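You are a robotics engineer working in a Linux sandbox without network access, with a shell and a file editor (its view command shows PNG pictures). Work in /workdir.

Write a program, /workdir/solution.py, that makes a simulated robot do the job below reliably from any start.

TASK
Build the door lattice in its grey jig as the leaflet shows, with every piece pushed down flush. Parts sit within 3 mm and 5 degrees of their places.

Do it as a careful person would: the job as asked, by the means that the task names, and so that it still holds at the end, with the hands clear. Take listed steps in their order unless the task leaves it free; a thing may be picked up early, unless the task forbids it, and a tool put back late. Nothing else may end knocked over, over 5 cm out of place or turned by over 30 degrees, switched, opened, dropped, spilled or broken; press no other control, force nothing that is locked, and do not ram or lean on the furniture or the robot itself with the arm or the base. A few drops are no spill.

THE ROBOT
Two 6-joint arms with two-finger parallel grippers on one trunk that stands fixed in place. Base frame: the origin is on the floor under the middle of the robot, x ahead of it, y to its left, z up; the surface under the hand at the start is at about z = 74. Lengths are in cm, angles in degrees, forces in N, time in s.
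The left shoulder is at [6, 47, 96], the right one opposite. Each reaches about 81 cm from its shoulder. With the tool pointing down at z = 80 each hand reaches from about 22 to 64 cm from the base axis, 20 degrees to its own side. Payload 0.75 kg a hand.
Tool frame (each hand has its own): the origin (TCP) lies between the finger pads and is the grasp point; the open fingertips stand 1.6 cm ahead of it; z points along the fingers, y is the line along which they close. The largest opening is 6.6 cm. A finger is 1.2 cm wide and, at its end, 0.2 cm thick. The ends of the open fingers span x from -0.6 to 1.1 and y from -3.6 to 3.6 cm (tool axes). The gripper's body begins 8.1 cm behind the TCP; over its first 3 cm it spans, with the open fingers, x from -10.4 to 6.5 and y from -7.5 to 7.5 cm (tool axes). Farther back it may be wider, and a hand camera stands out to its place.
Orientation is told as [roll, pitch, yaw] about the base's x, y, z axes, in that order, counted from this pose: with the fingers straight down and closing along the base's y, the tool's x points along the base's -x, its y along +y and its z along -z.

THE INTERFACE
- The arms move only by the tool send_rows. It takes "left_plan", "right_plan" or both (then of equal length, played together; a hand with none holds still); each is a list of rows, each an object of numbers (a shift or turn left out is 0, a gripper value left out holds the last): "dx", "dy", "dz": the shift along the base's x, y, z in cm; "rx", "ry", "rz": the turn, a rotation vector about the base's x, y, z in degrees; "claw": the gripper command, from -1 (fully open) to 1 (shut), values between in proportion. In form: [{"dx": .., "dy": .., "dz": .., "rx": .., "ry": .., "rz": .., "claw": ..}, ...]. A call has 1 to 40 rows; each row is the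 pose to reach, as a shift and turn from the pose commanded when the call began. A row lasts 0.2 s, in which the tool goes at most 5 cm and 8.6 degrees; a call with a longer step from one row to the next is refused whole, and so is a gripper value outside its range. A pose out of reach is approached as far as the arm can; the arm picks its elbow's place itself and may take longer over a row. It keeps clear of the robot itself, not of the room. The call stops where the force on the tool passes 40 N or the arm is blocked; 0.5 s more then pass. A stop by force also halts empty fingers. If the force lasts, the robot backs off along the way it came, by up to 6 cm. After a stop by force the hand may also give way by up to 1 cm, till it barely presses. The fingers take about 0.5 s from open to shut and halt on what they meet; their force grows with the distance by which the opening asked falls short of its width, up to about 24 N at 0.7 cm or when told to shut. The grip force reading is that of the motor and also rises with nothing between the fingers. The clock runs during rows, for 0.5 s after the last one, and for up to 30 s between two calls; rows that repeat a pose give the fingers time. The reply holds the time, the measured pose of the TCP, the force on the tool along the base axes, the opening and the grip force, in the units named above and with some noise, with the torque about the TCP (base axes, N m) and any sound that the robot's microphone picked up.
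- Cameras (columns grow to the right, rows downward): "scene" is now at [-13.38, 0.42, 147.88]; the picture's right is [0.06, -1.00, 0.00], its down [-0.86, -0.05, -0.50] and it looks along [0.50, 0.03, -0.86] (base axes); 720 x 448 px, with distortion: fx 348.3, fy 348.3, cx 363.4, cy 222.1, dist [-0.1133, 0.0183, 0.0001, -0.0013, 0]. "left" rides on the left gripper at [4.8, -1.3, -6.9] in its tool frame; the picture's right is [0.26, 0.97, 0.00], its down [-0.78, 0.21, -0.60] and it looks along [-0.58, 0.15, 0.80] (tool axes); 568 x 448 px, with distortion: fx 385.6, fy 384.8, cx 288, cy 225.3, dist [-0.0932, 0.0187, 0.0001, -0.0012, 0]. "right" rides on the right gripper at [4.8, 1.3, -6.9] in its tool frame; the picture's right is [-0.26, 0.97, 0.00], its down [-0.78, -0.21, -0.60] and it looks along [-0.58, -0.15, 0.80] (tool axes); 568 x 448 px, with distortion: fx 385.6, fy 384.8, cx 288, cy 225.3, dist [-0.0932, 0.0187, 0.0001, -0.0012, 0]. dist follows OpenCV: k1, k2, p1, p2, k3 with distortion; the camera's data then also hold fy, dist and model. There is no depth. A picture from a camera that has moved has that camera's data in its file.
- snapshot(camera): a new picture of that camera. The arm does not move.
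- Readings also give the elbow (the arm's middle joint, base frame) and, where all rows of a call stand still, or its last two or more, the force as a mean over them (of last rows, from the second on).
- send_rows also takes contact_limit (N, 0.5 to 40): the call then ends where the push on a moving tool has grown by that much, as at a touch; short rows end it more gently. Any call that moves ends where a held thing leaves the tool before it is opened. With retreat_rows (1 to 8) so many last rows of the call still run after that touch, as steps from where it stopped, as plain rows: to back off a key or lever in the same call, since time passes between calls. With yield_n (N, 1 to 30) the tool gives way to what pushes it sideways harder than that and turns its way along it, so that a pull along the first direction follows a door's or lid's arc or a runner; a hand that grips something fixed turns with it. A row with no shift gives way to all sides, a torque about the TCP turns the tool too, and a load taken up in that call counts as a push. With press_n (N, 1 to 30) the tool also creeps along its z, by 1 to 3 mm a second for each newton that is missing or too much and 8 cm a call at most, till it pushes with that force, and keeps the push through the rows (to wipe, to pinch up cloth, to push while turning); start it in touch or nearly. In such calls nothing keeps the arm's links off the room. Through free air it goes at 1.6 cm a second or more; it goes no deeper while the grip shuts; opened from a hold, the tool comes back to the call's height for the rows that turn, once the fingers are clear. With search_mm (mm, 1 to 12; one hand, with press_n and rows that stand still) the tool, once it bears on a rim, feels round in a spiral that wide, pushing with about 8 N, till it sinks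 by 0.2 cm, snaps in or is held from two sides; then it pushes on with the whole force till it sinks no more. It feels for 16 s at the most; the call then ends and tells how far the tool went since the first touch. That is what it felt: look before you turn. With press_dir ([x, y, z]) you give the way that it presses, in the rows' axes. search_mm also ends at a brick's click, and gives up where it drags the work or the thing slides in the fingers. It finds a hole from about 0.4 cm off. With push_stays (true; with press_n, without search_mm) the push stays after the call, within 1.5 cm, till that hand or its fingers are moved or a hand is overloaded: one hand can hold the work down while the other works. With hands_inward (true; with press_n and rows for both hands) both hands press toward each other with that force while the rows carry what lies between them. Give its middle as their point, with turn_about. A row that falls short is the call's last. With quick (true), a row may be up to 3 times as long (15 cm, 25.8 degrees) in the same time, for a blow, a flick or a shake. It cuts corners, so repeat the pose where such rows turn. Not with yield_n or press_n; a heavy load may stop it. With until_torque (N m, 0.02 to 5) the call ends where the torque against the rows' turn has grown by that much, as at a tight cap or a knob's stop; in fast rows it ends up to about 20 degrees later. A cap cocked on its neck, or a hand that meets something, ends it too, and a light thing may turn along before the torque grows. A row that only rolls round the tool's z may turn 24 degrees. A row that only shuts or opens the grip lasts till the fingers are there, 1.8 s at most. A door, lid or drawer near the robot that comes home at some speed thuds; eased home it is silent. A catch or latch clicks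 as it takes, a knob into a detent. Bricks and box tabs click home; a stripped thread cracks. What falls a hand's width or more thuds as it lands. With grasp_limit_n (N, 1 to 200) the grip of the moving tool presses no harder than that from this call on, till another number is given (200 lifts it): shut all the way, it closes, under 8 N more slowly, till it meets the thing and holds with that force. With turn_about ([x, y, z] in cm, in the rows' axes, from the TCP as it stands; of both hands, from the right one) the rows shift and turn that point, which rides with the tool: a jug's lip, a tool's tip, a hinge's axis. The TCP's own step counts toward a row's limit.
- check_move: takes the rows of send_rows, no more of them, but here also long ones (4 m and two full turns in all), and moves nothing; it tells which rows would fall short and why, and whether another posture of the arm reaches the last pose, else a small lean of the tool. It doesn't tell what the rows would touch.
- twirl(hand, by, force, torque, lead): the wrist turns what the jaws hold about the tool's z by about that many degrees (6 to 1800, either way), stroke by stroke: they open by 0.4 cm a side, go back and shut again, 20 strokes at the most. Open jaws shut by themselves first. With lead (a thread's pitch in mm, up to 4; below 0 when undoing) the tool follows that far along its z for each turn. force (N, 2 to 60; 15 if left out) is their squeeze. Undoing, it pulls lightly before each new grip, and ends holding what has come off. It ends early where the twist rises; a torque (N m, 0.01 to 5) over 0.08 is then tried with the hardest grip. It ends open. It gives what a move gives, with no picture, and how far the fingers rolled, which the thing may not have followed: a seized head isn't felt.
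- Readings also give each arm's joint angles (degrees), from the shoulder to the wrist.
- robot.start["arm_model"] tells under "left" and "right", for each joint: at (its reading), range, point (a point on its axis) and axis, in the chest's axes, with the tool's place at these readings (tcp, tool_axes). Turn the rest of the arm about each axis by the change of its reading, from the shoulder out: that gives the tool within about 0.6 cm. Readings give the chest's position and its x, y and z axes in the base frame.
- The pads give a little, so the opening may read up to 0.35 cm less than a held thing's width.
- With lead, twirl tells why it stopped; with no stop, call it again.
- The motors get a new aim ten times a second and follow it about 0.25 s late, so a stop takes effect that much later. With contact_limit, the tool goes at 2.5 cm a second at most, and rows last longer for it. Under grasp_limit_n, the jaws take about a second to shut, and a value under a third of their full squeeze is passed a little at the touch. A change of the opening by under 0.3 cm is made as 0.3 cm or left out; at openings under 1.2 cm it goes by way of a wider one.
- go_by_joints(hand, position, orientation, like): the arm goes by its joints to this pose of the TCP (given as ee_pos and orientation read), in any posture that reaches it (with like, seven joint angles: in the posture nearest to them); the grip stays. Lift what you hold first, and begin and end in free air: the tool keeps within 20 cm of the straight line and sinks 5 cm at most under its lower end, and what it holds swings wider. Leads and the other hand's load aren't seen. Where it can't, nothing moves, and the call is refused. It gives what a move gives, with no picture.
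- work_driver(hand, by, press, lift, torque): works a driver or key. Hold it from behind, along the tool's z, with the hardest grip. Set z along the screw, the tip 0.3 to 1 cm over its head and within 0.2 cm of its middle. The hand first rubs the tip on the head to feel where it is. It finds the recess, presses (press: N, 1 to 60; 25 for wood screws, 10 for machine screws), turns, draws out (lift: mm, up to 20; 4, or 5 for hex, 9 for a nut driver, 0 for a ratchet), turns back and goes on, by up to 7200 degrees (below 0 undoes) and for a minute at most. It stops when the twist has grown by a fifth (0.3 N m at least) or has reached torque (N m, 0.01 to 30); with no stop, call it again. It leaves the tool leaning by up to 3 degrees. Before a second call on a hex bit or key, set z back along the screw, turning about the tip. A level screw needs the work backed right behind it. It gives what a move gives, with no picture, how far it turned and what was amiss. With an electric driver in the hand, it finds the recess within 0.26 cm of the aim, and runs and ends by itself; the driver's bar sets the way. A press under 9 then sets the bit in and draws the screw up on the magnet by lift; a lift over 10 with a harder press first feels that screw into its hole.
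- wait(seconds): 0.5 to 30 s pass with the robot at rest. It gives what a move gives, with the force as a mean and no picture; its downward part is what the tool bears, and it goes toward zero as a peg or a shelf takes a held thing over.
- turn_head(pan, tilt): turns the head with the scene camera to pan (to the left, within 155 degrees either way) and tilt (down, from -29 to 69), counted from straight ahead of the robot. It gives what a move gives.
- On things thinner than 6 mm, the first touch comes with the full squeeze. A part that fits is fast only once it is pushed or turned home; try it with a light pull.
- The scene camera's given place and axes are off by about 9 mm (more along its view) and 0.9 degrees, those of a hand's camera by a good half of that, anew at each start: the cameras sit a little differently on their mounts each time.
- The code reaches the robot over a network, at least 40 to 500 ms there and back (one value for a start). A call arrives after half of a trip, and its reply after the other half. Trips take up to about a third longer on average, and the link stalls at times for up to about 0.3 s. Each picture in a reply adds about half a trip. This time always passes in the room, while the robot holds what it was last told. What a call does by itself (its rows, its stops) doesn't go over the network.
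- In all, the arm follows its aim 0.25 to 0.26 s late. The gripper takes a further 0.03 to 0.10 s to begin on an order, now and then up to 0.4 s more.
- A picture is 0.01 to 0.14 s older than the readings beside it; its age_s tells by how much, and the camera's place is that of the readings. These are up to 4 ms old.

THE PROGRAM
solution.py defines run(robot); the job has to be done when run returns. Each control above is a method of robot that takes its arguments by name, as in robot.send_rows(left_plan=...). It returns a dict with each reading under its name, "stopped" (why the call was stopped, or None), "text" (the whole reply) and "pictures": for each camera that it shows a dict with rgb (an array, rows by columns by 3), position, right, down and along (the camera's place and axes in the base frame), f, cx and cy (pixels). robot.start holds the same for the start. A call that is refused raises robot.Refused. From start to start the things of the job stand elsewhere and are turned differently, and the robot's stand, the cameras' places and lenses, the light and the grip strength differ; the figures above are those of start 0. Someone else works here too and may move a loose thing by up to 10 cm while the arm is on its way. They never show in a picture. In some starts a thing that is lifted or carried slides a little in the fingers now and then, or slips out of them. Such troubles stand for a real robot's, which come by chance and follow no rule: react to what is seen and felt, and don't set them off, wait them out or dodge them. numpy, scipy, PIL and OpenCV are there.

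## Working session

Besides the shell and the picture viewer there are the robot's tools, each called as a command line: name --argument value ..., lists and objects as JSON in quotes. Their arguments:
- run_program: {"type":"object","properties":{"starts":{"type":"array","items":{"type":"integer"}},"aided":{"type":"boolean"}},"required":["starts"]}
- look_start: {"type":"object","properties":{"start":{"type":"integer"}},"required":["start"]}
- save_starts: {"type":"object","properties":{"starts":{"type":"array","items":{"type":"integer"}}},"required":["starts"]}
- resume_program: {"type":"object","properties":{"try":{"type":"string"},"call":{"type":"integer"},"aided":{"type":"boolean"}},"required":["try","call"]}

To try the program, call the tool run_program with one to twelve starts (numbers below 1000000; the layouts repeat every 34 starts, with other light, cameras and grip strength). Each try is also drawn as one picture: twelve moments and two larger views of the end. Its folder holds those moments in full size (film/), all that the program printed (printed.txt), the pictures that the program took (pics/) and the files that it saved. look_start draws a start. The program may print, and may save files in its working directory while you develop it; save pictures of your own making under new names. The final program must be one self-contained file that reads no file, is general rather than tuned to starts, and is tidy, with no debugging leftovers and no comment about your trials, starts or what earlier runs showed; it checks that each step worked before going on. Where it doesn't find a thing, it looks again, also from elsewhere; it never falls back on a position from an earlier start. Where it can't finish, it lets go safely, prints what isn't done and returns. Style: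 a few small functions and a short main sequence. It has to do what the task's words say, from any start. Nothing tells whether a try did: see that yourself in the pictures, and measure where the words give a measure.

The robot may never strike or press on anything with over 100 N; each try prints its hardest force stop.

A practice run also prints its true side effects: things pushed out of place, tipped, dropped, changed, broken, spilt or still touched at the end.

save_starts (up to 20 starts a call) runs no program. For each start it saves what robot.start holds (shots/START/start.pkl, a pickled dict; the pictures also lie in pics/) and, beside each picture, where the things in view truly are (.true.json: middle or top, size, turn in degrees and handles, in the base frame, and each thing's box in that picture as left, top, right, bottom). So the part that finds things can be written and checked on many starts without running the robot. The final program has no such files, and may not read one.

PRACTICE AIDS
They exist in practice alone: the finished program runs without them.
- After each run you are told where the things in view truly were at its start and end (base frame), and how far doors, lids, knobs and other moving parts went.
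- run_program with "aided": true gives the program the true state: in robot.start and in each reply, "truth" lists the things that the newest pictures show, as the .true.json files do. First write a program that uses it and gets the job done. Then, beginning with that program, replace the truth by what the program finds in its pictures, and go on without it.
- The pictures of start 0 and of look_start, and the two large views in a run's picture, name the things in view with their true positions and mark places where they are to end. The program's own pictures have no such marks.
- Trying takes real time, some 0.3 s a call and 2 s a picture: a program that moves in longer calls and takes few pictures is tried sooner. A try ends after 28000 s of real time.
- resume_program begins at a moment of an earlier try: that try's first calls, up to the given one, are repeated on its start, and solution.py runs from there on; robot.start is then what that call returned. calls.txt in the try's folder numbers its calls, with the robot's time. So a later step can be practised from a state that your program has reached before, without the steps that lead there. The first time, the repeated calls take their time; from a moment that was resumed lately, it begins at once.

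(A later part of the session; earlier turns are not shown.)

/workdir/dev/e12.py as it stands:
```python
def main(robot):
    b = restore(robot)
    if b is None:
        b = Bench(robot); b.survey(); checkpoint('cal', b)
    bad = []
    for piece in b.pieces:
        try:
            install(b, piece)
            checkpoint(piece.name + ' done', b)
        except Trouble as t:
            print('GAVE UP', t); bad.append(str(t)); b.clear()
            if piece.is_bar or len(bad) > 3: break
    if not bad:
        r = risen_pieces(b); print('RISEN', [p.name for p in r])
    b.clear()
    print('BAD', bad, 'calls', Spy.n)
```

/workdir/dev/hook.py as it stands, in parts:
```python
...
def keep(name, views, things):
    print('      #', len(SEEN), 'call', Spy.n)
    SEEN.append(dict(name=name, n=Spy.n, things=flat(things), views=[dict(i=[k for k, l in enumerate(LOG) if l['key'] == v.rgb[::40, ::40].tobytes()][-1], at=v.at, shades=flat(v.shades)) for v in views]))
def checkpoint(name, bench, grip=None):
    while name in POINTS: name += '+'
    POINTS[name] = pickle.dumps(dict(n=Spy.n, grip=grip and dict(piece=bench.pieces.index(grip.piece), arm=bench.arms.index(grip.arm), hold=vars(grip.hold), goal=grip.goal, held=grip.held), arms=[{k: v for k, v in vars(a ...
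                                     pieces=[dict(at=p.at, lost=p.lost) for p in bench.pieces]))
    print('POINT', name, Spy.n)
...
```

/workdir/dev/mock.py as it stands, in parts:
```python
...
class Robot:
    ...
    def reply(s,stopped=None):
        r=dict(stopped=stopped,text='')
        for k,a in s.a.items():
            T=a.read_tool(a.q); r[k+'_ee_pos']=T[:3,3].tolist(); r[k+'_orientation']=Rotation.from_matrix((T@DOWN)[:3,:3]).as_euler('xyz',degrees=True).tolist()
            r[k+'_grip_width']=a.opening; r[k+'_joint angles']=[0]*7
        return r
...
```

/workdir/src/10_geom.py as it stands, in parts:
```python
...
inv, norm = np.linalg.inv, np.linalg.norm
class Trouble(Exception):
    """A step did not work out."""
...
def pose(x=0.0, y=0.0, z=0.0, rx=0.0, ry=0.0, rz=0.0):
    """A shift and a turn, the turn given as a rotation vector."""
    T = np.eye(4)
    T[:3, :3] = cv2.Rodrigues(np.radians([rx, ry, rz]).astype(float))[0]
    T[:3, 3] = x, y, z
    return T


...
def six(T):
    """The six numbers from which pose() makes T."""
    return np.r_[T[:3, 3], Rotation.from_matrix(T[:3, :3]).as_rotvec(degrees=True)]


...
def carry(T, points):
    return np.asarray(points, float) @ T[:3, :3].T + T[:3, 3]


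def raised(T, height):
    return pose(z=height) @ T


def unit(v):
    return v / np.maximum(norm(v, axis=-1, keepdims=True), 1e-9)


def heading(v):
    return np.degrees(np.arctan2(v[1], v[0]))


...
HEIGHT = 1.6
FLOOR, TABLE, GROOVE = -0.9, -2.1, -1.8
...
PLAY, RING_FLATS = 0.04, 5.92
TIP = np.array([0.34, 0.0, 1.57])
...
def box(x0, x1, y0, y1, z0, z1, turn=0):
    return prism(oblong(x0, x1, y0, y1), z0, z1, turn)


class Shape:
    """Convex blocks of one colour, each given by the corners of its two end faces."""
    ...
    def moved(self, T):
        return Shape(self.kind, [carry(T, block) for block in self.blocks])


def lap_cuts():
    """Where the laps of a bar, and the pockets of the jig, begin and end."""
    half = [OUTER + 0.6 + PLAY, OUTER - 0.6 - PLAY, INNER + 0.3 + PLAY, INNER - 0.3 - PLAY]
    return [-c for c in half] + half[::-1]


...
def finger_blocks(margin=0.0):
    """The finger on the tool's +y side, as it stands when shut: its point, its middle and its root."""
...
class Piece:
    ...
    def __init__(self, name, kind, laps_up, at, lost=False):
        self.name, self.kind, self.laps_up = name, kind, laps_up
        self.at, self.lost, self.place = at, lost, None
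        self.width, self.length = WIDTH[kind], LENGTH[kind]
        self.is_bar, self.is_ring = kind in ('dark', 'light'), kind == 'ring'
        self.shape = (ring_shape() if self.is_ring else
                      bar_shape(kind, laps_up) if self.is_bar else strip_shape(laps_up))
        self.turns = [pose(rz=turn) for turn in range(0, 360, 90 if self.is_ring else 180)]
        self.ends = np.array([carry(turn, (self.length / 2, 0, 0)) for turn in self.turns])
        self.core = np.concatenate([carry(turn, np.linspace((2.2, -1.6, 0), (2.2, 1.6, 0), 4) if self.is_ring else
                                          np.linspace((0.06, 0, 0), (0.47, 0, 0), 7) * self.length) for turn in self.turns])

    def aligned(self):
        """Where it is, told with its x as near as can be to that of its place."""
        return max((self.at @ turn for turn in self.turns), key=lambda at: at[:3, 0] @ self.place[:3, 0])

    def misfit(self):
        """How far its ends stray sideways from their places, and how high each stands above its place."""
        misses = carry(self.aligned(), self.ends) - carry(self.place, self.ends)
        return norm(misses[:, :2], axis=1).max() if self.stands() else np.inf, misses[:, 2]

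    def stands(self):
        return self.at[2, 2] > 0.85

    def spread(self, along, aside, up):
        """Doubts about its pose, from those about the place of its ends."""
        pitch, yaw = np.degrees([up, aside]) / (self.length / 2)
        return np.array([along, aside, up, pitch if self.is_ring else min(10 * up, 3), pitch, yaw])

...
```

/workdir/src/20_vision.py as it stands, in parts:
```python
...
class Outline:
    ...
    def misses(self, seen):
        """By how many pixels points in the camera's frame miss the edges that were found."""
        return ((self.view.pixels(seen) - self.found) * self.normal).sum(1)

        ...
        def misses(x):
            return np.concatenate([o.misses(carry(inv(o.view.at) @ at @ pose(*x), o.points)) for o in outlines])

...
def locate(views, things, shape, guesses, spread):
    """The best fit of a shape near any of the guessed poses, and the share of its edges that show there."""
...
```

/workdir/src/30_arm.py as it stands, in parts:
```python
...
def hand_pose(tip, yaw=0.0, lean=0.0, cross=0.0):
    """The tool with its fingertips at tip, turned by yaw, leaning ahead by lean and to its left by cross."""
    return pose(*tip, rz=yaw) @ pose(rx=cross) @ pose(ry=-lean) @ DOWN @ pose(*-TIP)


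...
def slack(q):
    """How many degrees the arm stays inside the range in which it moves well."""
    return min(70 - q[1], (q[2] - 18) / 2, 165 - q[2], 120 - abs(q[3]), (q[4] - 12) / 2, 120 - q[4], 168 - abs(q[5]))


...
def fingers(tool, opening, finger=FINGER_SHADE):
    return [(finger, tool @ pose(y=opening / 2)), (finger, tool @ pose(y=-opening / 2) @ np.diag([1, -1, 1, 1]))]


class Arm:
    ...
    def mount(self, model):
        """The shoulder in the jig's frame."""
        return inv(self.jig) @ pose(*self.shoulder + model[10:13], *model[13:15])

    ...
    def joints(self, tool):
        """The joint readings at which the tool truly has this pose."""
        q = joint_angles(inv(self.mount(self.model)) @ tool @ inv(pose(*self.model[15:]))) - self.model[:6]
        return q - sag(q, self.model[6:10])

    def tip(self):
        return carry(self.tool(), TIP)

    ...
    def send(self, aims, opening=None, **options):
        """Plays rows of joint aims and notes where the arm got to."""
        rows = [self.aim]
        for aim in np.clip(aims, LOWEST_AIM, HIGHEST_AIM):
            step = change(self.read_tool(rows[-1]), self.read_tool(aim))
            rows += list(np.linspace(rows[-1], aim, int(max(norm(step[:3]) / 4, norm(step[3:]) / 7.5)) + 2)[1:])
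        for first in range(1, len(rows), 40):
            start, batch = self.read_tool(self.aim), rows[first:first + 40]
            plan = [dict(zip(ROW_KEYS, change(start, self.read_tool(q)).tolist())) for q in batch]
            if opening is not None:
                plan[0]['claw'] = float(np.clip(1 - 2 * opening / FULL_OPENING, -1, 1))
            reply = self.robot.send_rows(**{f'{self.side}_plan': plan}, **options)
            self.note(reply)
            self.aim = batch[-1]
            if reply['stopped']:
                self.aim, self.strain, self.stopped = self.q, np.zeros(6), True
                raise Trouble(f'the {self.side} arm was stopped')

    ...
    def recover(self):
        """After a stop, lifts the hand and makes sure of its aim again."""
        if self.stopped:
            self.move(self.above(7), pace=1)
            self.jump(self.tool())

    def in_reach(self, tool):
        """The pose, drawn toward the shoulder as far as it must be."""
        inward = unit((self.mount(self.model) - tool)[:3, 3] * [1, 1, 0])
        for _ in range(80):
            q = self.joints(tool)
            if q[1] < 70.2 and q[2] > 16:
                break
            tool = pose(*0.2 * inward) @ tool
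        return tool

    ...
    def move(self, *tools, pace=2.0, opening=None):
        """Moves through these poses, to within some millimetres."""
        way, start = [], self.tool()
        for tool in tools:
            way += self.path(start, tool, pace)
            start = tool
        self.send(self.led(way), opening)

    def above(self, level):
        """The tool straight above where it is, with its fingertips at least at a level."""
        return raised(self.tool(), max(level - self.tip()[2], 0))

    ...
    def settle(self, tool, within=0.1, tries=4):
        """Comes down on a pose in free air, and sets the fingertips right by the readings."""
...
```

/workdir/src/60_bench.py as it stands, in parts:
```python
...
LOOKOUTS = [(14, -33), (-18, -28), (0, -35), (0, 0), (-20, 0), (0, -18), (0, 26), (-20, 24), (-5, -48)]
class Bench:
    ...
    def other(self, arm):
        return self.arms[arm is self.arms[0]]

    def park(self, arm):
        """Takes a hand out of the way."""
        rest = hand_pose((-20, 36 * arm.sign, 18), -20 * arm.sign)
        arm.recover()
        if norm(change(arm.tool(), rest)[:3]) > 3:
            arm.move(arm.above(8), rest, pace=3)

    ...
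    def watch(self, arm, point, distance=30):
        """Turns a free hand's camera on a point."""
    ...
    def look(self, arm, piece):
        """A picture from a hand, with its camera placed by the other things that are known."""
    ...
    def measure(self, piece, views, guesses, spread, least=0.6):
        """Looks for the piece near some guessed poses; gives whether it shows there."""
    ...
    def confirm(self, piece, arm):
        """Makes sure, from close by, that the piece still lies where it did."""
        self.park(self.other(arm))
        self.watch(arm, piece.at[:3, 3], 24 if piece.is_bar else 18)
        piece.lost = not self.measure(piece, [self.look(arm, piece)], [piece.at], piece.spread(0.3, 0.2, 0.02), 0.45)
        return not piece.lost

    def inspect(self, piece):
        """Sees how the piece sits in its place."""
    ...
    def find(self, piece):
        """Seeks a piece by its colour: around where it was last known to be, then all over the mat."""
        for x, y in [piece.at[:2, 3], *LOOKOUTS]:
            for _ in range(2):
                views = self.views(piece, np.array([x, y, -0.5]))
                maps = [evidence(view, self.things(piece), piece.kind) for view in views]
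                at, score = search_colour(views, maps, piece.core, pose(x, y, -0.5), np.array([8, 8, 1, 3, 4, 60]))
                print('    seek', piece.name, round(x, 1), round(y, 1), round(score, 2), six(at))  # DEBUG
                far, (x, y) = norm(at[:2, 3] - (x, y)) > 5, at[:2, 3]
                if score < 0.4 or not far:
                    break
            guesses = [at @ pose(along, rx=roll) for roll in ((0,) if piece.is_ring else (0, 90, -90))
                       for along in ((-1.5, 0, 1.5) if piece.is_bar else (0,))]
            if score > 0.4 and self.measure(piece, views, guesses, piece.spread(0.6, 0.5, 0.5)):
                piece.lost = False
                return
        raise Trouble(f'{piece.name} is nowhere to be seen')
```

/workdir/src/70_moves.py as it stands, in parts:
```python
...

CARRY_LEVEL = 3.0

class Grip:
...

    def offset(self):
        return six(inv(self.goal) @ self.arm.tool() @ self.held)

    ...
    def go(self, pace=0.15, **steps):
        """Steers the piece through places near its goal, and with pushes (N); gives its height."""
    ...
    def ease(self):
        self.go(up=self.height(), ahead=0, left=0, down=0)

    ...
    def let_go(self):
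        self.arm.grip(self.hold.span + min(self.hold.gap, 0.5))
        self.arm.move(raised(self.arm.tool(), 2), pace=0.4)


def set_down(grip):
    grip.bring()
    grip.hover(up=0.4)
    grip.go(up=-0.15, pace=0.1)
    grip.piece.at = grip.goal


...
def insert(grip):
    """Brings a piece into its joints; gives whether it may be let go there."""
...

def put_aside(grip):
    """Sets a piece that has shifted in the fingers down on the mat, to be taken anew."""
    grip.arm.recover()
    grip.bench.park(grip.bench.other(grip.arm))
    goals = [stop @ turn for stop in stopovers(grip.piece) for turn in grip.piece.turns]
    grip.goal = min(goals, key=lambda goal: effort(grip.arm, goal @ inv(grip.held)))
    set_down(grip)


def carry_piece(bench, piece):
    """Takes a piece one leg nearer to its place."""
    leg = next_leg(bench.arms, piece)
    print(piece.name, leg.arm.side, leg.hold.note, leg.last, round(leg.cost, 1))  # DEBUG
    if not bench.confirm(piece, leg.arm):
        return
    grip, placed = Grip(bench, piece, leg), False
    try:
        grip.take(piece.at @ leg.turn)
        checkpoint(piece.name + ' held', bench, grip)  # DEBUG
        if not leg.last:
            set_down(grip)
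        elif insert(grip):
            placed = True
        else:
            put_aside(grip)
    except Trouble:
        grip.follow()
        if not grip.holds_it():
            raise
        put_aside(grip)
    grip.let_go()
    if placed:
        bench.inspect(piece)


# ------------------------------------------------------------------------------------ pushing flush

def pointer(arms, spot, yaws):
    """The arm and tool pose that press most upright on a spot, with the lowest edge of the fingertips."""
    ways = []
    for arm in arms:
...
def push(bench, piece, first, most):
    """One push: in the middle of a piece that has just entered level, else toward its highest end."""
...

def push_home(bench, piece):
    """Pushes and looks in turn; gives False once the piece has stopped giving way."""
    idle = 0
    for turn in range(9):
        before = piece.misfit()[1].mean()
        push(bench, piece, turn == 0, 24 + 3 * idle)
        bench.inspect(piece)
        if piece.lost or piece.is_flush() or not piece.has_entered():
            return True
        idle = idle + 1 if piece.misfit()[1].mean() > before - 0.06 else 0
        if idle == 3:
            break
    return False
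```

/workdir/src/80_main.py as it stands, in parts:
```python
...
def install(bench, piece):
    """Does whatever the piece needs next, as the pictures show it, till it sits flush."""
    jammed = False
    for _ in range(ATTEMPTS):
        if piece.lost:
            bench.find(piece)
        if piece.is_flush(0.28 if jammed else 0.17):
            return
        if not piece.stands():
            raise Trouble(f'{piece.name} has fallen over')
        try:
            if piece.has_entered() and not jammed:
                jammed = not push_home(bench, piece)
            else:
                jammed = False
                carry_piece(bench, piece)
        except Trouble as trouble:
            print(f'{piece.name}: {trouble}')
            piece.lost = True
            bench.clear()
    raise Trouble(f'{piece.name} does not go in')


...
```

```bash
cd /workdir; awk '/POINT bar 4 done/{f=1} f' runs/032_start0/printed.txt | grep -v "look\|#\|settle" | head -60 | cut -c1-150; cat dev/mock.py | head -60
```

```text
POINT bar 4 done 300
bar 5 left (0, 0, 180, 20, 1.2) True 2.1
    measure bar 5 0.96 [ 0.05 -0.03 -0.06  0.86 -0.13  0.02] [-0.45 31.59 -1.06  0.86 -0.13  0.02]
      gripped 1.12 [ 0.07 -0.05  0.05 -0.04  0.05  0.18]
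POINT bar 5 held 310
    measure bar 5 0.9 [ 0.15  0.03  0.13 -1.89  0.45 -0.09] [ -0.3   10.14   3.13  -0.39  -2.98 179.83]
      go up=1.67 down=3.0 -> [ 0.08 -0.05  1.43 -0.32 -0.14 -0.05] 1.43
      go up=1.28 down=3.0 -> [ 0.02  0.02  1.37  0.05 -0.04 -0.08] 1.37
      go up=1.22 down=3.0 -> [ 0.03  0.02  1.37 -0.04 -0.04 -0.05] 1.37
      go along=[ 0.2 -0.2  0. ] aside=[0. 0. 0.] ahead=[ 1. -1.  0.] left=[0. 0. 0.] -> [ 0.04  0.02  1.37 -0.04  0.06 -0.14] 1.37
      go up=1.22 down=3.0 -> [ 0.03  0.03  1.37  0.05  0.06 -0.07] 1.37
      go along=[ 0.2 -0.2  0. ] aside=[0. 0. 0.] ahead=[ 1.5 -1.5  0. ] left=[0. 0. 0.] -> [ 0.03  0.03  1.36 -0.04  0.16 -0.14] 1.36
      go up=1.21 down=3.0 -> [ 0.04  0.03  1.36  0.05 -0.04 -0.08] 1.36
      go along=[ 0.2 -0.2  0. ] aside=[0. 0. 0.] ahead=[ 2. -2.  0.] left=[0. 0. 0.] -> [ 0.03  0.04  1.36 -0.04 -0.03 -0.25] 1.36
      go up=1.21 down=3.0 -> [ 0.03  0.03  1.35  0.15  0.17 -0.2 ] 1.35
      go along=[ 0.2 -0.2  0. ] aside=[0. 0. 0.] ahead=[ 2.2 -2.2  0. ] left=[0. 0. 0.] -> [ 0.01  0.04  1.36 -0.04  0.06 -0.04] 1.36
      go up=1.21 down=3.0 -> [ 0.02  0.04  1.35 -0.04  0.06 -0.04] 1.35
      go along=[ 0.2 -0.2  0. ] aside=[0. 0. 0.] ahead=[ 2.2 -2.2  0. ] left=[0. 0. 0.] -> [ 0.04  0.03  1.34 -0.04  0.06 -0.14] 1.34
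      go up=1.34 ahead=0 left=0 down=0 -> [-0.03  0.    1.62  0.05 -0.15  0.2 ] 1.62
      go up=0.9 aside=[ 0.    0.4  -0.4   0.35 -0.35  0.  ] swing=[0.  0.  0.  0.2 0.2 0. ] -> [ 0.03 -0.07  0.99 -0.23 -0.03 -0.06] 0.99
    measure bar 5 0.89 [ 0.07  0.07  1.26 -1.65 -0.12 -0.15] [ 0.07 10.27  1.16 -1.65 -0.12 -0.15]
   push bar 5 left [0.  0.  0.8] [ -5.24 -19.54 -29.69] 24
      press 2 [-0.03 -0.06  1.31]
      press 9 [-0.01 -0.07  1.29]
      press 16 [-0.02 -0.04  1.09]
      press 24 [-0.04  0.05  0.73]
      press 24 [-0.04  0.05  0.72]
    measure bar 5 0.9 [ 0.04  0.03  0.75 -2.4  -0.18 -0.09] [ 0.04 10.23  0.65 -2.4  -0.18 -0.09]
   push bar 5 left [10.2  0.   0.8] [-11.51 -42.97 -28.5 ] 24
      press 2 [ 0.07 -0.1   0.86]
      press 9 [ 0.08 -0.09  0.83]
      press 16 [0.13 0.65 0.02]
    measure bar 5 0.86 [ 0.05 -0.01  0.94 -0.14  3.3  -0.08] [ 0.05 10.19  0.84 -0.14  3.3  -0.08]
   push bar 5 left [-10.2   0.    0.8] [0. 0. 0.] 27
      press 2 [-0.13  0.03  1.29]
      press 9 [-0.13  0.09  0.74]
      press 16 [-0.2   0.1   0.16]
      press 27 [-0.17  0.07  0.14]
      press 27 [-0.17  0.07  0.14]
    measure bar 5 0.89 [ 0.04 -0.    0.77  0.36 -0.9  -0.02] [ 0.04 10.2   0.67  0.36 -0.9  -0.02]
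   push bar 5 left [10.2  0.   0.8] [-11.51 -42.97 -28.5 ] 24
      press 2 [ 0.06 -0.13  0.91]
      press 9 [-0.02  0.24  0.24]
      press 16 [0.15 0.09 0.17]
      press 24 [0.16 0.05 0.15]
      press 24 [0.16 0.07 0.14]
    measure bar 5 0.84 [ 0.01  0.04  0.84  1.7   1.58 -0.09] [ 0.01 10.24  0.74  1.7   1.58 -0.09]
   push bar 5 left [-10.2   0.    0.8] [0. 0. 0.] 27
      press 2 [-0.22  0.18  0.67]
      press 9 [-0.09  0.06  0.2 ]
      press 16 [-0.07  0.05  0.17]
      press 27 [-0.09 -0.12  0.17]
      press 27 [-0.08 -0.12  0.16]
    measure bar 5 0.88 [ 0.05 -0.01  0.76  1.36 -0.47 -0.04] [ 0.05 10.19  0.66  1.36 -0.47 -0.04]
   push bar 5 left [10.2  0.   0.8] [-11.51 -42.97 -28.5 ] 24
      press 2 [-0.   -0.03  0.6 ]
      press 9 [0.02 0.1  0.23]
      press 16 [0.23 0.08 0.19]
      press 24 [0.16 0.08 0.15]
      press 24 [0.17 0.11 0.15]
# a crude stand-in for the robot, to shake out errors in the code: mock.py [drop call] [drop mode]
import sys,pickle,time,os
os.chdir('/workdir/tmp')
exec(compile(open('/workdir/solution.py').read(),'solution.py','exec'))
L=pickle.load(open('/workdir/runs/013_start0/log.pkl','rb')); ST=L[3]; SCENE=[l for l in L[0] if l['cam']=='scene'][0]['pic']; del L
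JIG=pose(56.3,-3,76.1); rng=np.random.default_rng(1)
EVENTS=eval(sys.argv[1]) if len(sys.argv)>1 else {}
class Robot:
    class Refused(Exception): pass
    def __init__(s):
        s.start=ST; s.a={k:Arm(s,k) for k in ('left','right')}; s.P=kit(); s.held={}; s.lifts=0; s.timer=None
        for a in s.a.values(): a.jig=JIG; a.cmd=a.read_tool(a.q); a.want=6.6
        for p,(x,y,r) in zip(s.P[16:],((19.5,-30,10),(3.8,-34.8,30),(-6.2,-36.9,50),(-20,-29,70))): p.at=pose(x,y,-1.3,rz=r)
        if STATE:
            for p,d in zip(s.P,pickle.loads(zlib.decompress(base64.b64decode(STATE)))['pieces']):
                if not d.get('lost'): p.at=d['at']
        for p in s.P[:EVENTS.get('skip',0)]: p.at=p.place
    def reply(s,stopped=None):
        r=dict(stopped=stopped,text='')
        for k,a in s.a.items():
            T=a.read_tool(a.q); r[k+'_ee_pos']=T[:3,3].tolist(); r[k+'_orientation']=Rotation.from_matrix((T@DOWN)[:3,:3]).as_euler('xyz',degrees=True).tolist()
            r[k+'_grip_width']=a.opening; r[k+'_joint angles']=[0]*7
        return r
    def follow(s,a):
        aim=joint_angles(pose(*-a.shoulder)@a.cmd); d,f=droop_and_friction(a.q); before=a.tip(); a.q=np.clip(a.q,aim+d-f,aim+d+f)
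        if a.side in s.held: p,H=s.held[a.side]; p.at=a.tool()@H
        elif a.want<0.1 or abs(a.want-4.2)<.01:
            for p in s.P:
                t=carry(inv(p.at)@a.tool(),TIP+[.48*(a.tool()[2,2]>-.99),0,0])
                if t[2]<0.8 and before[2]>p.at[2,3]+0.3 and abs(t[0])<p.length/2 and abs(t[1])<p.width/2+.3 and p.has_entered(): p.at=p.place
    def land(s,p):
        st,h=p.misfit()
        if st<0.35: p.at=raised(p.place,0 if p.is_bar and p.laps_up else 1.1); return
        x,y=p.at[:2,3]; ground=0.7 if max(abs(x),abs(y))<13 else -1.4 if any(a<x<b and c<y<d for a,b,c,d in TRAYS) else TABLE
        yaw=heading(p.at[:2,0]); roll=90*np.round(heading((p.at[2,2],p.at[2,1]))/90)
        p.at=pose(x,y,ground+(p.width if roll%180 else HEIGHT)/2,rz=yaw)@pose(rx=roll)
    def claw(s,a,want):
        a.want=want
        if a.side in s.held:
            if want>a.opening+0.2:
                p=s.held.pop(a.side)[0]; a.opening=want
                if not any(q is p for q,_ in s.held.values()): s.land(p)
            return
        for p in s.P if want<0.1 and a.opening>0.3 else ():
            pts=np.c_[np.linspace(-a.opening/2,a.opening/2,133)]*[0,1,0]+[.34,0,1.2]; loc=carry(inv(p.at)@a.tool(),pts)
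            ins=np.any([(loc@n.T-o<=0).all(1) for n,o in p.shape.planes],0)
            if ins.any():
                y=pts[ins,1]; H=pose(y=-(y.max()+y.min())/2)@inv(a.tool())@p.at; a.opening=np.ptp(y)-0.05; s.held[a.side]=p,H; s.lifts+=1
                s.timer=EVENTS.get(s.lifts) and [12,EVENTS[s.lifts]]; return
        a.opening=want
    def send_rows(s,left_plan=None,right_plan=None,**kw):
        for k,plan in (('left',left_plan),('right',right_plan)):
            a=s.a[k]; c0=a.cmd; last=c0; assert plan is None or 0<len(plan)<=40
            for row in plan or ():
                a.cmd=changed(c0,np.array([row.get(n,0) for n in ROW_KEYS])); d=change(last,a.cmd); last=a.cmd
                assert norm(d[:3])<=5 and norm(d[3:])<=8.6,d
                s.follow(a)
                o=s.a['left' if k=='right' else 'right']
                A,B=[carry(x.tool(),[(0,y,z) for y,z in ((0,1),(0,-5),(5,-10),(-5,-10),(0,-15),(0,-22))]) for x in (a,o)]
                gap=norm(A[:,None]-B[None],axis=2).min()
```

```bash
cd /workdir; grep -c SAYS runs/032_start*/printed.txt; grep -h SAYS runs/032_start[0-46-7]/printed.txt | cut -d' ' -f6- | cut -c1-150 | sort | uniq -c | sort -rn | head; sed -n 60,100p dev/mock.py | cut -c1-200; grep -h "^bar\|^strip\|^ring" runs/032_start[34]/printed.txt | awk '{printf "%s; ", $0} END {print ""}' | cut -c1-2500
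```

```text
runs/032_start0/printed.txt:0
runs/032_start1/printed.txt:0
runs/032_start2/printed.txt:0
runs/032_start3/printed.txt:0
runs/032_start4/printed.txt:0
runs/032_start5/printed.txt:1
runs/032_start6/printed.txt:0
runs/032_start7/printed.txt:0
                gap=norm(A[:,None]-B[None],axis=2).min()
                if gap<9 and len(s.held)<2: print('CLOSE',round(gap,1),Spy.n)
                if 'claw' in row: s.claw(a,(1-row['claw'])/2*6.6)
                if s.timer and k in s.held:
                    s.timer[0]-=1
                    if s.timer[0]==0:
                        mode=s.timer[1]; p,H=s.held[k]; s.timer=None; print('MOCK',mode,p.name)
                        if mode=='slide': s.held[k]=p,pose(.3,0,.2,0,6,0)@H
                        else:
                            del s.held[k]; a.opening=0; p.at=pose(*mode[:2],0,rz=mode[2])@pose(rx=mode[3]); s.land(p); a.cmd=a.read_tool(a.q); return s.reply('left the tool')
        return s.reply()
    def go_by_joints(s,hand,position,orientation,like=None):
        a=s.a[hand]; a.cmd=frame(Rotation.from_euler('xyz',orientation,degrees=True).as_matrix(),position)@DOWN
        a.q=joint_angles(pose(*-a.shoulder)@a.cmd); s.follow(a); return s.reply()
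    def turn_head(s,pan,tilt): return s.reply()
    def snapshot(s,camera):
        pic=dict(SCENE if camera=='scene' else ST['pictures'][camera]); v=View(pic); th=BENCH+[(p.shape,p.at) for p in s.P]
        if camera=='scene': at=inv(JIG)@v.read
        else:
            a=s.a[camera]; at=a.tool()@a.given_camera; R=JIG@at
            pic.update(position=R[:3,3],right=R[:3,0],down=R[:3,1],along=R[:3,2])
            for b in s.a.values(): th+=fingers(b.tool(),b.opening,FINGERS)
        key=(camera,); 
        if key not in RAYS: RAYS[key]=v.rays(1)
        pic['rgb']=cast(th,at,RAYS[key])[1].reshape(v.rgb.shape).clip(0,255).astype(np.uint8)
        return dict(s.reply(),pictures={camera:pic})
RAYS={}; FINGERS=Shape('robot',finger_blocks())
def keep(*a): LOG.clear()
r=Robot(); t=time.time(); spy=Spy(r); b=Bench(spy)
for p in b.pieces[:EVENTS.get('skip',0)]: p.at=p.place; p.lost=False
if EVENTS.get('survey'): b.survey()
else:
    for a in b.arms: a.jig=JIG; a.jump(hand_pose((-20,36*a.sign,18),-20*a.sign))
build(b); b.clear()
print('calls',Spy.n,'time',time.time()-t,[p.name for p in r.P if not p.is_flush()])
bar 1 left (0, 0, 0, 10, 1.2) False 18.4; bar 1 right (11.3, 0.4, 90, 34, 0.96) True 14.1; bar 2 left (0, 0, 0, 10, 0.6) False 9.5; bar 2 right (8.0, 0.0, 180, 30, 0.6) True 5.4; bar 2 right (8.0, 0.0, 180, 30, 0.6) True 5.4; bar 3 left (8.0, 0.0, 180, 20, 0.6) True 3.7; bar 3 right (6.7, 0.0, 180, 10, 0.6) True 2.8; bar 4 left (0, 0, 0, 20, 1.2) True 2.1; bar 5 left (0, 0, 180, 20, 1.2) True 2.0; bar 5 left (1.5, 0.0, 180, 20, 1.2) True 2.3; bar 6 left (6.7, 0.0, 180, 20, 0.6) True 3.8; bar 7 left (0, 0, 0, 10, 0.6) False 6.4; bar 7 right (5.2, 0.0, 180, 10, 0.6) True 2.3; bar 7 right (1.5, 0.0, 180, 20, 0.6) True 2.4; bar 8 left (0, 0, 180, 10, 1.2) False 5.3; bar 8 right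 (0, 0, 0, 10, 1.2) True 1.3; strip 1 right (2.7, 0.0, 180, 44, 0.5) True 6.7; strip 2 right (2.2, -0.4, -90, 25, 3.89) True 12.9; strip 3 right (1.0, 0.0, 180, 0, 0.5) False 5.4; strip 3 left (1.0, 0.0, 180, 10, 0.5) True 1.3; strip 4 right (1.0, 0.0, 180, 0, 0.5) True 1.0; strip 5 right (0.0, 0.0, 0, 10, 0.5) False 8.1; strip 5 left (2.7, 0.0, 180, 30, 0.5) True 3.9; strip 6 right (2.0, 0.0, 180, 20, 0.5) True 2.6; strip 7 right (0.0, 0.0, 0, 25, 0.5) True 2.1; strip 8 right (0.0, 0.0, 0, 0, 0.5) True 1.3; ring 1 right (0, 0, -90, 41, 5.0) True 4.5; ring 2 right (0, 0, 90, 38, 5.0) True 4.1; ring 2: ring 2 is not in the fingers; ring 2 right (0.0, 1.3, -90, 41, 5.0) True 5.9; ring 3 right (0, 0, 90, 10, 5.0) True 1.1; ring 4 right (0, 0, 90, 10, 5.0) True 1.7; bar 1 left (0, 0, 0, 10, 1.2) False 18.5; bar 1 right (11.3, 0.4, 90, 34, 0.96) True 14.3; bar 2 left (0, 0, 180, 10, 0.6) False 9.8; bar 2 right (8.0, 0.0, 180, 30, 0.6) True 5.7; bar 2 right (8.0, 0.0, 180, 30, 0.6) True 5.7; bar 2 right (8.0, 0.0, 180, 44, 0.6) True 8.5; bar 3 left (8.0, 0.0, 180, 20, 0.6) True 3.6; bar 4 left (0, 0, 0, 20, 1.2) True 2.1; bar 5 left (0, 0, 180, 20, 1.2) True 2.1; bar 5 left (1.5, 0.0, 180, 20, 1.2) True 2.4; bar 5 left (1.5, 0.0, 180, 20, 1.2) True 2.4; bar 6 left (8.0, 0.0, 180, 20, 0.6) True 4.0; bar 6 left (8.0, 0.0, 180, 20, 0.6) True 3.7; bar 7 left (0, 0, 180, 10, 0.6) False 6.4; bar 7 right (5.2, 0.0, 180, 10, 0.6) True 2.3; bar 8 left (0, 0, 180, 10, 1.2) False 5.3; bar 8 right (0, 0, 0, 10, 1.2) True 1.3; bar 8: bar 8 is not in the fingers; bar 8 right (0, 0, 0, 10, 1.2) True 1.2; strip 1 right (2.7, 0.0, 180, 44, 0.5) True 7.2; strip 2 right (2.2, -0.4, -90, 30, 3.89) True 12.9; strip 3 right (1.0, 0.0, 180, 0, 0.5) False 5.4; strip 3 left (1.0, 0.0, 180, 10, 0.5) True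 1.3; strip 4 r
```

```bash
cd /workdir; cp -r src src_032; cat > src/50_holds.py <<'EOF'


# ------------------------------------------------------------------------------------ ways to hold

CARRY_LEVEL = 3.0
FINGER_POINTS = np.linspace(*(np.r_[ring, (ring[::2] + ring[1::2]) / 2] for ring in finger_blocks()[0]), 6).reshape(-1, 3)


class Hold:
    """A way to hold a piece: the tool's pose in the piece's frame, and the width between the pads."""

    def __init__(self, roll, tip, yaw, lean, span, gap, cost):
        self.roll, self.side = roll, pose(rx=roll)
        self.tool = self.side @ raised(hand_pose(tip, yaw, lean), 0.48 * np.sin(np.radians(lean)))
        self.span, self.gap, self.cost = span, gap, cost + (lean / 25) ** 2
        self.lengthwise, self.key = yaw % 180 == 90, (roll, *np.round(tip[:2], 1).tolist(), yaw, lean)


def holds(piece, roll):
    """Holds from the side that the roll turns up; those from the top lie on the piece's +x half.

    They go across the piece; or, with a finger in an upturned lap, along it, so that the hand may lean across."""
    strip, (width, height) = piece.kind == 'strip', piece.section(roll)
    level = max(height / 2 - 1.05, 0.05 - height / 2)
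    spots = [1.0 * piece.laps_up, 1.4, 2.0, 2.7] if strip else [0, 1.5, 5.2, 6.7, 8.0]
    for lean in (0, 10, 20, 25, 30, 34, 38, 41, 44):
        ahead = 0.45 * np.cos(np.radians(lean)) * min(lean / 20, 1)
        for way in (1, -1):
            if piece.is_ring:
                for back in (0, 0.7, 1.3):
                    yield Hold(roll, (0, -way * back, level), 90 * way, lean, width, 1.4, back)
                yield Hold(roll, (0, 0, level), 45 * way, lean, RING_FLATS, 0.68, 8)
                continue
            for x in [sign * x for x in spots[1:] for sign in (1, -1)] if roll else spots:
                yield Hold(roll, (x, 0, level), 90 - 90 * way, lean, width, 1.2, abs(x) / (3 if strip else 6))
            if piece.laps_up and not roll:
                start, end = (width / 2 + PLAY if strip else lap_cuts()[-1]), piece.length / 2
                yield Hold(0, ((start + end) / 2, way * ahead, 0.1), 90 * way, lean, end - start, 0.2 if strip else 0.7, 10)


def askew(piece, along=0.0, aside=0.0, up=0.0, swing=0.0, tilt=0.0):
    """A pose close to a place. Its far end may swing aside and tilt up by some more cm."""
    end = pose(piece.length / 2)
    pitch, yaw = np.degrees([tilt / piece.length, -swing / piece.length])
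    return pose(along, aside, up) @ end @ pose(ry=pitch, rz=yaw) @ inv(end)


def room(arm, tool):
    """How far inside its range the arm is at a pose, or less than nothing if its camera would touch down."""
    x, y, z = carry(tool, (6.5, 0, -5.7))
    ground = 0.7 if max(abs(x), abs(y)) < 15.5 else -0.2 if x > -15.5 else TABLE + HEIGHT
    return slack(arm.joints(tool)) if z > ground + 0.25 else -1


def effort(arm, tool):
    """How awkward a pose is for an arm."""
    least = room(arm, tool)
    if least <= 0:
        return np.inf
    stretched = least < 6 and room(arm, pose(*-0.5 * arm.inward(tool)) @ tool) < 0
    return 4 / (least + 1) + 2 * stretched + abs(arm.joints(tool)[5]) / 150


def clashes(things, tool, opening):
    """Whether the open fingers would be in something."""
    points = np.concatenate([carry(at, FINGER_POINTS) for _, at in fingers(tool, opening)])
    return any((carry(inv(at), points) @ normals.T < offsets).all(1).any()
               for shape, at in things for normals, offsets in shape.planes)


class Leg:
    """One trip of a piece in one hand; turn tells which of its like ends or sides is held."""

    def __init__(self, cost=np.inf, arm=None, hold=None, turn=None, goal=None):
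        self.cost, self.arm, self.hold, self.turn, self.goal = cost, arm, hold, turn, goal


def best_leg(arms, piece, roll, source, goals, things=()):
    """The cheapest arm and hold that reach a piece both at the source and at one of the goals."""
    best = Leg()
    for hold in sorted(holds(piece, roll), key=lambda hold: hold.cost):
        for arm in arms if hold.cost < best.cost else ():
            last, k = min((effort(arm, raised(goal, 0.8) @ hold.tool), k) for k, goal in enumerate(goals))
            for turn in piece.turns[:1 if roll else None] if hold.cost + last < best.cost else ():
                grasp = source @ turn @ hold.tool
                cost = hold.cost + last + effort(arm, grasp) + piece.tried.count((arm.side, hold.key))
                if cost < best.cost:
                    cost += 30 * clashes(things, grasp, hold.span + hold.gap)
                if cost < best.cost:
                    best = Leg(cost, arm, hold, turn, goals[k])
    return best


def stopovers(piece, roll, yaws):
    """Poses on the free mat in front of the jig, which both arms reach."""
    return [pose(-20 + piece.is_bar, 0, TABLE + piece.section(roll)[1] / 2, rz=yaw) @ pose(rx=-roll)
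            for yaw in yaws if yaw % 180 == 90 or not piece.is_bar]


def onward_legs(bench, arms, piece, roll, things):
    """The best trip of a piece straight to its place, and those by way of the mat."""
    if roll:
        return [best_leg(arms, piece, roll, piece.at, stopovers(piece, roll, (0, 90, 180, 270)), things)]
    legs = [best_leg(arms, piece, 0, piece.at, piece.alike(piece.place), things)]
    for stop in stopovers(piece, 0, (90, 0, 45, 135)) if legs[0].cost > 7 else ():
        legs.append(best_leg(arms, piece, 0, piece.at, piece.alike(stop), things))
        legs[-1].cost += 3 + best_leg(bench.arms, piece, 0, stop, piece.alike(piece.place)).cost
    return legs


def next_roll(roll):
    return 0 if roll % 180 else 90


def meeting_legs(bench, piece, roll):
    """For each arm, the best trip that shows the other hand the next side of a fallen piece."""
    legs = []
    for arm in bench.arms:
        yaw = 0 if (roll - next_roll(roll)) * arm.sign < 0 else 180
        meeting = pose(-19, 0, CARRY_LEVEL, rx=45 * arm.sign) @ pose(rz=yaw) @ pose(rx=-next_roll(roll))
        legs.append(best_leg([arm], piece, roll, piece.at, [meeting], bench.things(piece)))
    return legs


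def cheapest(piece, legs):
    leg = min(legs, key=lambda leg: leg.cost)
    if leg.cost == np.inf:
        raise Trouble(f'no hand reaches {piece.name}')
    piece.tried.append((leg.arm.side, leg.hold.key))
    print(piece.name, leg.arm.side, leg.hold.key, leg.goal[:3, 3], round(leg.cost, 1))  # DEBUG
    return leg
EOF
python3 - <<'EOF'
import re
def sub(f,a,b,n=1):
    s=open(f).read(); assert s.count(a)>=1,(f,a); open(f,'w').write(s.replace(a,b) if n==0 else s.replace(a,b,n))
g='src/10_geom.py'
sub(g,"self.at, self.lost, self.place = at, lost, None","self.at, self.lost, self.place = at, lost, None\n        self.strayed, self.tried = False, []")
sub(g,'''    def aligned(self):
        """Where it is, told with its x as near as can be to that of its place."""
        return max((self.at @ turn for turn in self.turns), key=lambda at: at[:3, 0] @ self.place[:3, 0])
''','''    def alike(self, at):
        """The poses in which it looks the same as in this one."""
        return [at @ turn for turn in self.turns]

    def aligned(self):
        """Where it is, told with its x as near as can be to that of its place."""
        return max(self.alike(self.at), key=lambda at: at[:3, 0] @ self.place[:3, 0])

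    def rolls(self):
        return (0,) if self.is_ring else (0, 90, -90, 180)

    def roll(self):
        """The turn about its length that brings the side which is now up to where its top is."""
        return max(self.rolls(), key=lambda roll: (self.at @ pose(rx=roll))[2, 2])

    def section(self, roll):
        """Its width and height when it lies with such a roll."""
        return (HEIGHT, self.width) if roll % 180 else (self.width, HEIGHT)
''')
sub(g,"if self.stands() else np.inf, misses[:, 2]\n\n    def stands(self):\n        return self.at[2, 2] > 0.85\n","if self.at[2, 2] > 0.85 else np.inf, misses[:, 2]\n")
a='src/30_arm.py'
sub(a,"            if reply['stopped']:","            if reply['stopped'] or 'out of reach' in reply['text']:")
sub(a,'''    def in_reach(self, tool):
        """The pose, drawn toward the shoulder as far as it must be."""
        inward = unit((self.mount(self.model) - tool)[:3, 3] * [1, 1, 0])
''','''    def inward(self, tool):
        return unit((self.mount(self.model) - tool)[:3, 3] * [1, 1, 0])

    def in_reach(self, tool):
        """The pose, drawn toward the shoulder as far as it must be."""
        inward = self.inward(tool)
''')
m='src/70_moves.py'
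s=open(m).read()
i=s.index('CARRY_LEVEL = 3.0'); j=s.index('    def offset(self):')
s=s[:i]+'''PADS = pose(*TIP - (0, 0, 0.5))
SLIDE = np.array([0.3, 0.05, 0.3, 0.2, 3, 0.2])
KEEP_OFF = Shape('robot', [box(-2.3, 2.3, -3, 3, -3, 3)])


class Grip:
    """A piece in a hand, on its way to the goal of a leg."""

    def __init__(self, bench, piece, leg):
        self.bench, self.piece, self.arm, self.hold = bench, piece, leg.arm, leg.hold
        self.turn, self.goal, self.held = leg.turn, leg.goal, inv(leg.hold.tool)
        self.place, self.push = {}, dict(ahead=0, left=0, down=0)

    def backed(self, tool, by):
        """A pose of the tool, drawn back from the side on which it holds the piece."""
        return pose(*by * (tool @ self.held @ self.hold.side)[:3, 2]) @ tool

    def close(self):
        """Closes the fingers on the piece."""
        arm, hold = self.arm, self.hold
        grasp = self.piece.at @ self.turn @ hold.tool
        arm.move(arm.above(4), self.backed(grasp, max(CARRY_LEVEL + 1 - self.piece.at[2, 3], 4)), self.backed(grasp, 2),
                 opening=hold.span + hold.gap)
        arm.settle(self.backed(grasp, 1.3), 0.08 if hold.gap < 1 else 0.2)
        arm.move(grasp, pace=0.2)
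        arm.grip(0, rows=5, grasp_limit_n=200)
        self.held = pose(*six(inv(arm.tool()) @ grasp) * [1, 0, 1, 0, 1, 0]) @ self.held
        print('      gripped', arm.opening, six(inv(arm.tool()) @ grasp))  # DEBUG
        self.check()

    def lift(self):
        self.arm.move(raised(self.arm.tool(), 1), pace=0.3)
        self.follow()
        self.arm.move(raised(self.arm.tool(), max(CARRY_LEVEL - self.piece.at[2, 3], 0)), pace=1)

    def holds_it(self):
        return -0.3 < self.arm.opening - self.hold.span < 0.15

    def check(self):
        if not self.holds_it():
            raise Trouble(f'{self.piece.name} is not in the fingers')

    def bring(self):
        """Carries the piece above its goal; gives whether the hand could set it there as it now holds it."""
        self.arm.move(raised(self.arm.tool(), max(CARRY_LEVEL - (self.arm.tool() @ self.held)[2, 3], 0)),
                      raised(self.goal, CARRY_LEVEL - self.goal[2, 3]) @ inv(self.held))
        self.sight()
        tool = raised(self.goal, 0.8) @ inv(self.held)
        return room(self.arm, pose(*0.25 * self.arm.inward(tool)) @ tool) > -0.5

    def sight(self):
        """Sees with both cameras how the piece lies in the fingers, between which it may slide and pivot."""
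        bench, piece = self.bench, self.piece
        self.check()
        bench.watch(bench.other(self.arm), self.goal[:3, 3] + (0, 0, 1.5), 33)
        self.follow()
        views = [bench.look(arm, piece) for arm in (bench.other(self.arm), self.arm)]
        self.check()
        pads, between = self.arm.tool() @ PADS, inv(PADS) @ self.held
        at, share = max((locate(views, bench.things(piece), piece.shape.moved(between), [pads], SLIDE * k)
                         for k in (1, 3)), key=lambda fit: fit[1])
        print('    sight', piece.name, round(share, 2), six(inv(pads) @ at), six(at @ between))  # DEBUG
        keep(piece.name, views, bench.things(piece) + [(piece.shape, at @ between)])  # DEBUG
        if share > 0.4:
            self.held = inv(self.arm.tool()) @ at @ between
            self.follow()

    def follow(self):
        self.piece.at = self.arm.tool() @ self.held

    def tool(self):
        side = self.hold.side
        return self.goal @ side @ askew(self.piece, **self.place) @ inv(self.held @ side)

    def is_last(self):
        return norm((self.goal - self.piece.place)[:3, 3]) < 0.01

'''+s[j:]
s=s.replace('''        self.arm.move(raised(self.arm.tool(), 2), pace=0.4)
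''','''        self.arm.move(self.backed(self.arm.tool(), 2.5), pace=0.4)
''')
i=s.index('def put_aside(grip)'); j=s.index('# ------------------------------------------------------------------------------------ pushing flush')
s=s[:i]+'''def put_aside(grip):
    """Sets a piece that has shifted in the fingers down on the mat, to be taken anew."""
    grip.arm.recover()
    grip.bench.park(grip.bench.other(grip.arm))
    goals = stopovers(grip.piece, grip.hold.roll, range(0, 360, 45))
    grip.goal = min(goals, key=lambda goal: effort(grip.arm, goal @ inv(grip.held)))
    set_down(grip)


def hand_over(giver):
    """The other hand takes a fallen piece from its next side, a quarter turn nearer to upright; gives its grip."""
    bench, piece = giver.bench, giver.piece
    giver.bring()
    busy = piece.at @ pose(carry(inv(giver.held), TIP)[0])
    legs = onward_legs(bench, [bench.other(giver.arm)], piece, next_roll(giver.hold.roll), [(KEEP_OFF, busy)])
    taker = Grip(bench, piece, cheapest(piece, legs))
    try:
        taker.close()
    except Trouble:
        taker.let_go()
        raise
    giver.let_go()
    bench.park(giver.arm)
    return taker


def carry_piece(bench, piece):
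    """Takes a piece one leg nearer to its place."""
    roll = piece.roll()
    leg = cheapest(piece, meeting_legs(bench, piece, roll) if roll else
                   onward_legs(bench, bench.arms, piece, 0, bench.things(piece)))
    if not bench.confirm(piece, leg.arm) or piece.roll() != roll:
        return
    grip, placed = Grip(bench, piece, leg), False
    try:
        grip.close()
        grip.lift()
        checkpoint(piece.name + ' held', bench, grip)  # DEBUG
        if roll:
            grip = hand_over(grip)
        if not grip.is_last():
            set_down(grip)
        elif insert(grip):
            placed = True
        else:
            put_aside(grip)
    except Trouble:
        if not grip.holds_it():
            if grip.arm.stopped:
                grip.follow()
            raise
        put_aside(grip)
    grip.let_go()
    if placed:
        bench.inspect(piece)


'''+s[j:]
s=s.replace('''def push_home(bench, piece):''','''def rock(bench, piece):
    """Rocks an upper bar that sticks halfway from side to side, which lines up the loose bars under it."""
    leg = cheapest(piece, [best_leg(bench.arms, piece, 0, piece.at, piece.alike(piece.at), bench.things(piece))])
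    leg.goal = piece.at @ leg.turn
    bench.park(bench.other(leg.arm))
    grip = Grip(bench, piece, leg)
    grip.close()
    for force in (6, 9, 12):
        if grip.go(left=[force, -force, 0], down=5) < -0.2:
            break
    grip.ease()
    grip.let_go()


def push_home(bench, piece):''')
s=s.replace('''        push(bench, piece, turn == 0, 24 + 3 * idle)
''','''        halfway = piece.is_bar and not piece.laps_up and turn > 0 and 0.5 < before < 1.1
        if halfway:
            rock(bench, piece)
        push(bench, piece, turn == 0 or halfway, 24 + 3 * idle)
''')
open(m,'w').write(s)
sub('src/80_main.py',"""        if not piece.stands():
            raise Trouble(f'{piece.name} has fallen over')
""","")
b='src/60_bench.py'
sub(b,'''        piece.lost = not self.measure(piece, [self.look(arm, piece)], [piece.at], piece.spread(0.3, 0.2, 0.02), 0.45)
''','''        guesses = [piece.at @ pose(rx=roll) for roll in ((0, 180) if piece.strayed else (0,))]
        piece.lost = not self.measure(piece, [self.look(arm, piece)], guesses, piece.spread(0.3, 0.2, 0.02), 0.45)
        piece.strayed = False
''')
sub(b,'''            guesses = [at @ pose(along, rx=roll) for roll in ((0,) if piece.is_ring else (0, 90, -90))
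                       for along in ((-1.5, 0, 1.5) if piece.is_bar else (0,))]
            if score > 0.4 and self.measure(piece, views, guesses, piece.spread(0.6, 0.5, 0.5)):
                piece.lost = False
                return
''','''            leads = [at @ pose(along) for along in ((-1.5, 0, 1.5) if piece.is_bar else (0,)) if score > 0.4] + leads
            guesses, leads = [lead @ pose(rx=roll) for lead in leads for roll in piece.rolls()], []
            if guesses and self.measure(piece, views, guesses, piece.spread(0.6, 0.5, 0.5)):
                piece.lost, piece.strayed = False, not piece.is_ring
                return
''')
sub(b,'''        for x, y in [piece.at[:2, 3], *LOOKOUTS]:
''','''        leads = [pose(*piece.at[:2, 3], -0.9, rz=heading(piece.at[:2, 0]))]
        for x, y in [piece.at[:2, 3], *LOOKOUTS]:
''')
EOF
grep -n "stands\|leg.last\|\.note" src/*.py dev/hook.py dev/e12.py
```

```text
src/10_geom.py:160:    """The finger on the tool's +y side, as it stands when shut: its point, its middle and its root."""
src/10_geom.py:214:        """How far its ends stray sideways from their places, and how high each stands above its place."""
src/30_arm.py:72:        self.note(start)
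src/30_arm.py:131:            self.note(reply)
src/30_arm.py:142:        self.note(self.robot.go_by_joints(hand=self.side, position=goal[:3, 3].tolist(),
src/70_moves.py:86:        """How far the piece stands above its goal, at the fingers."""
```

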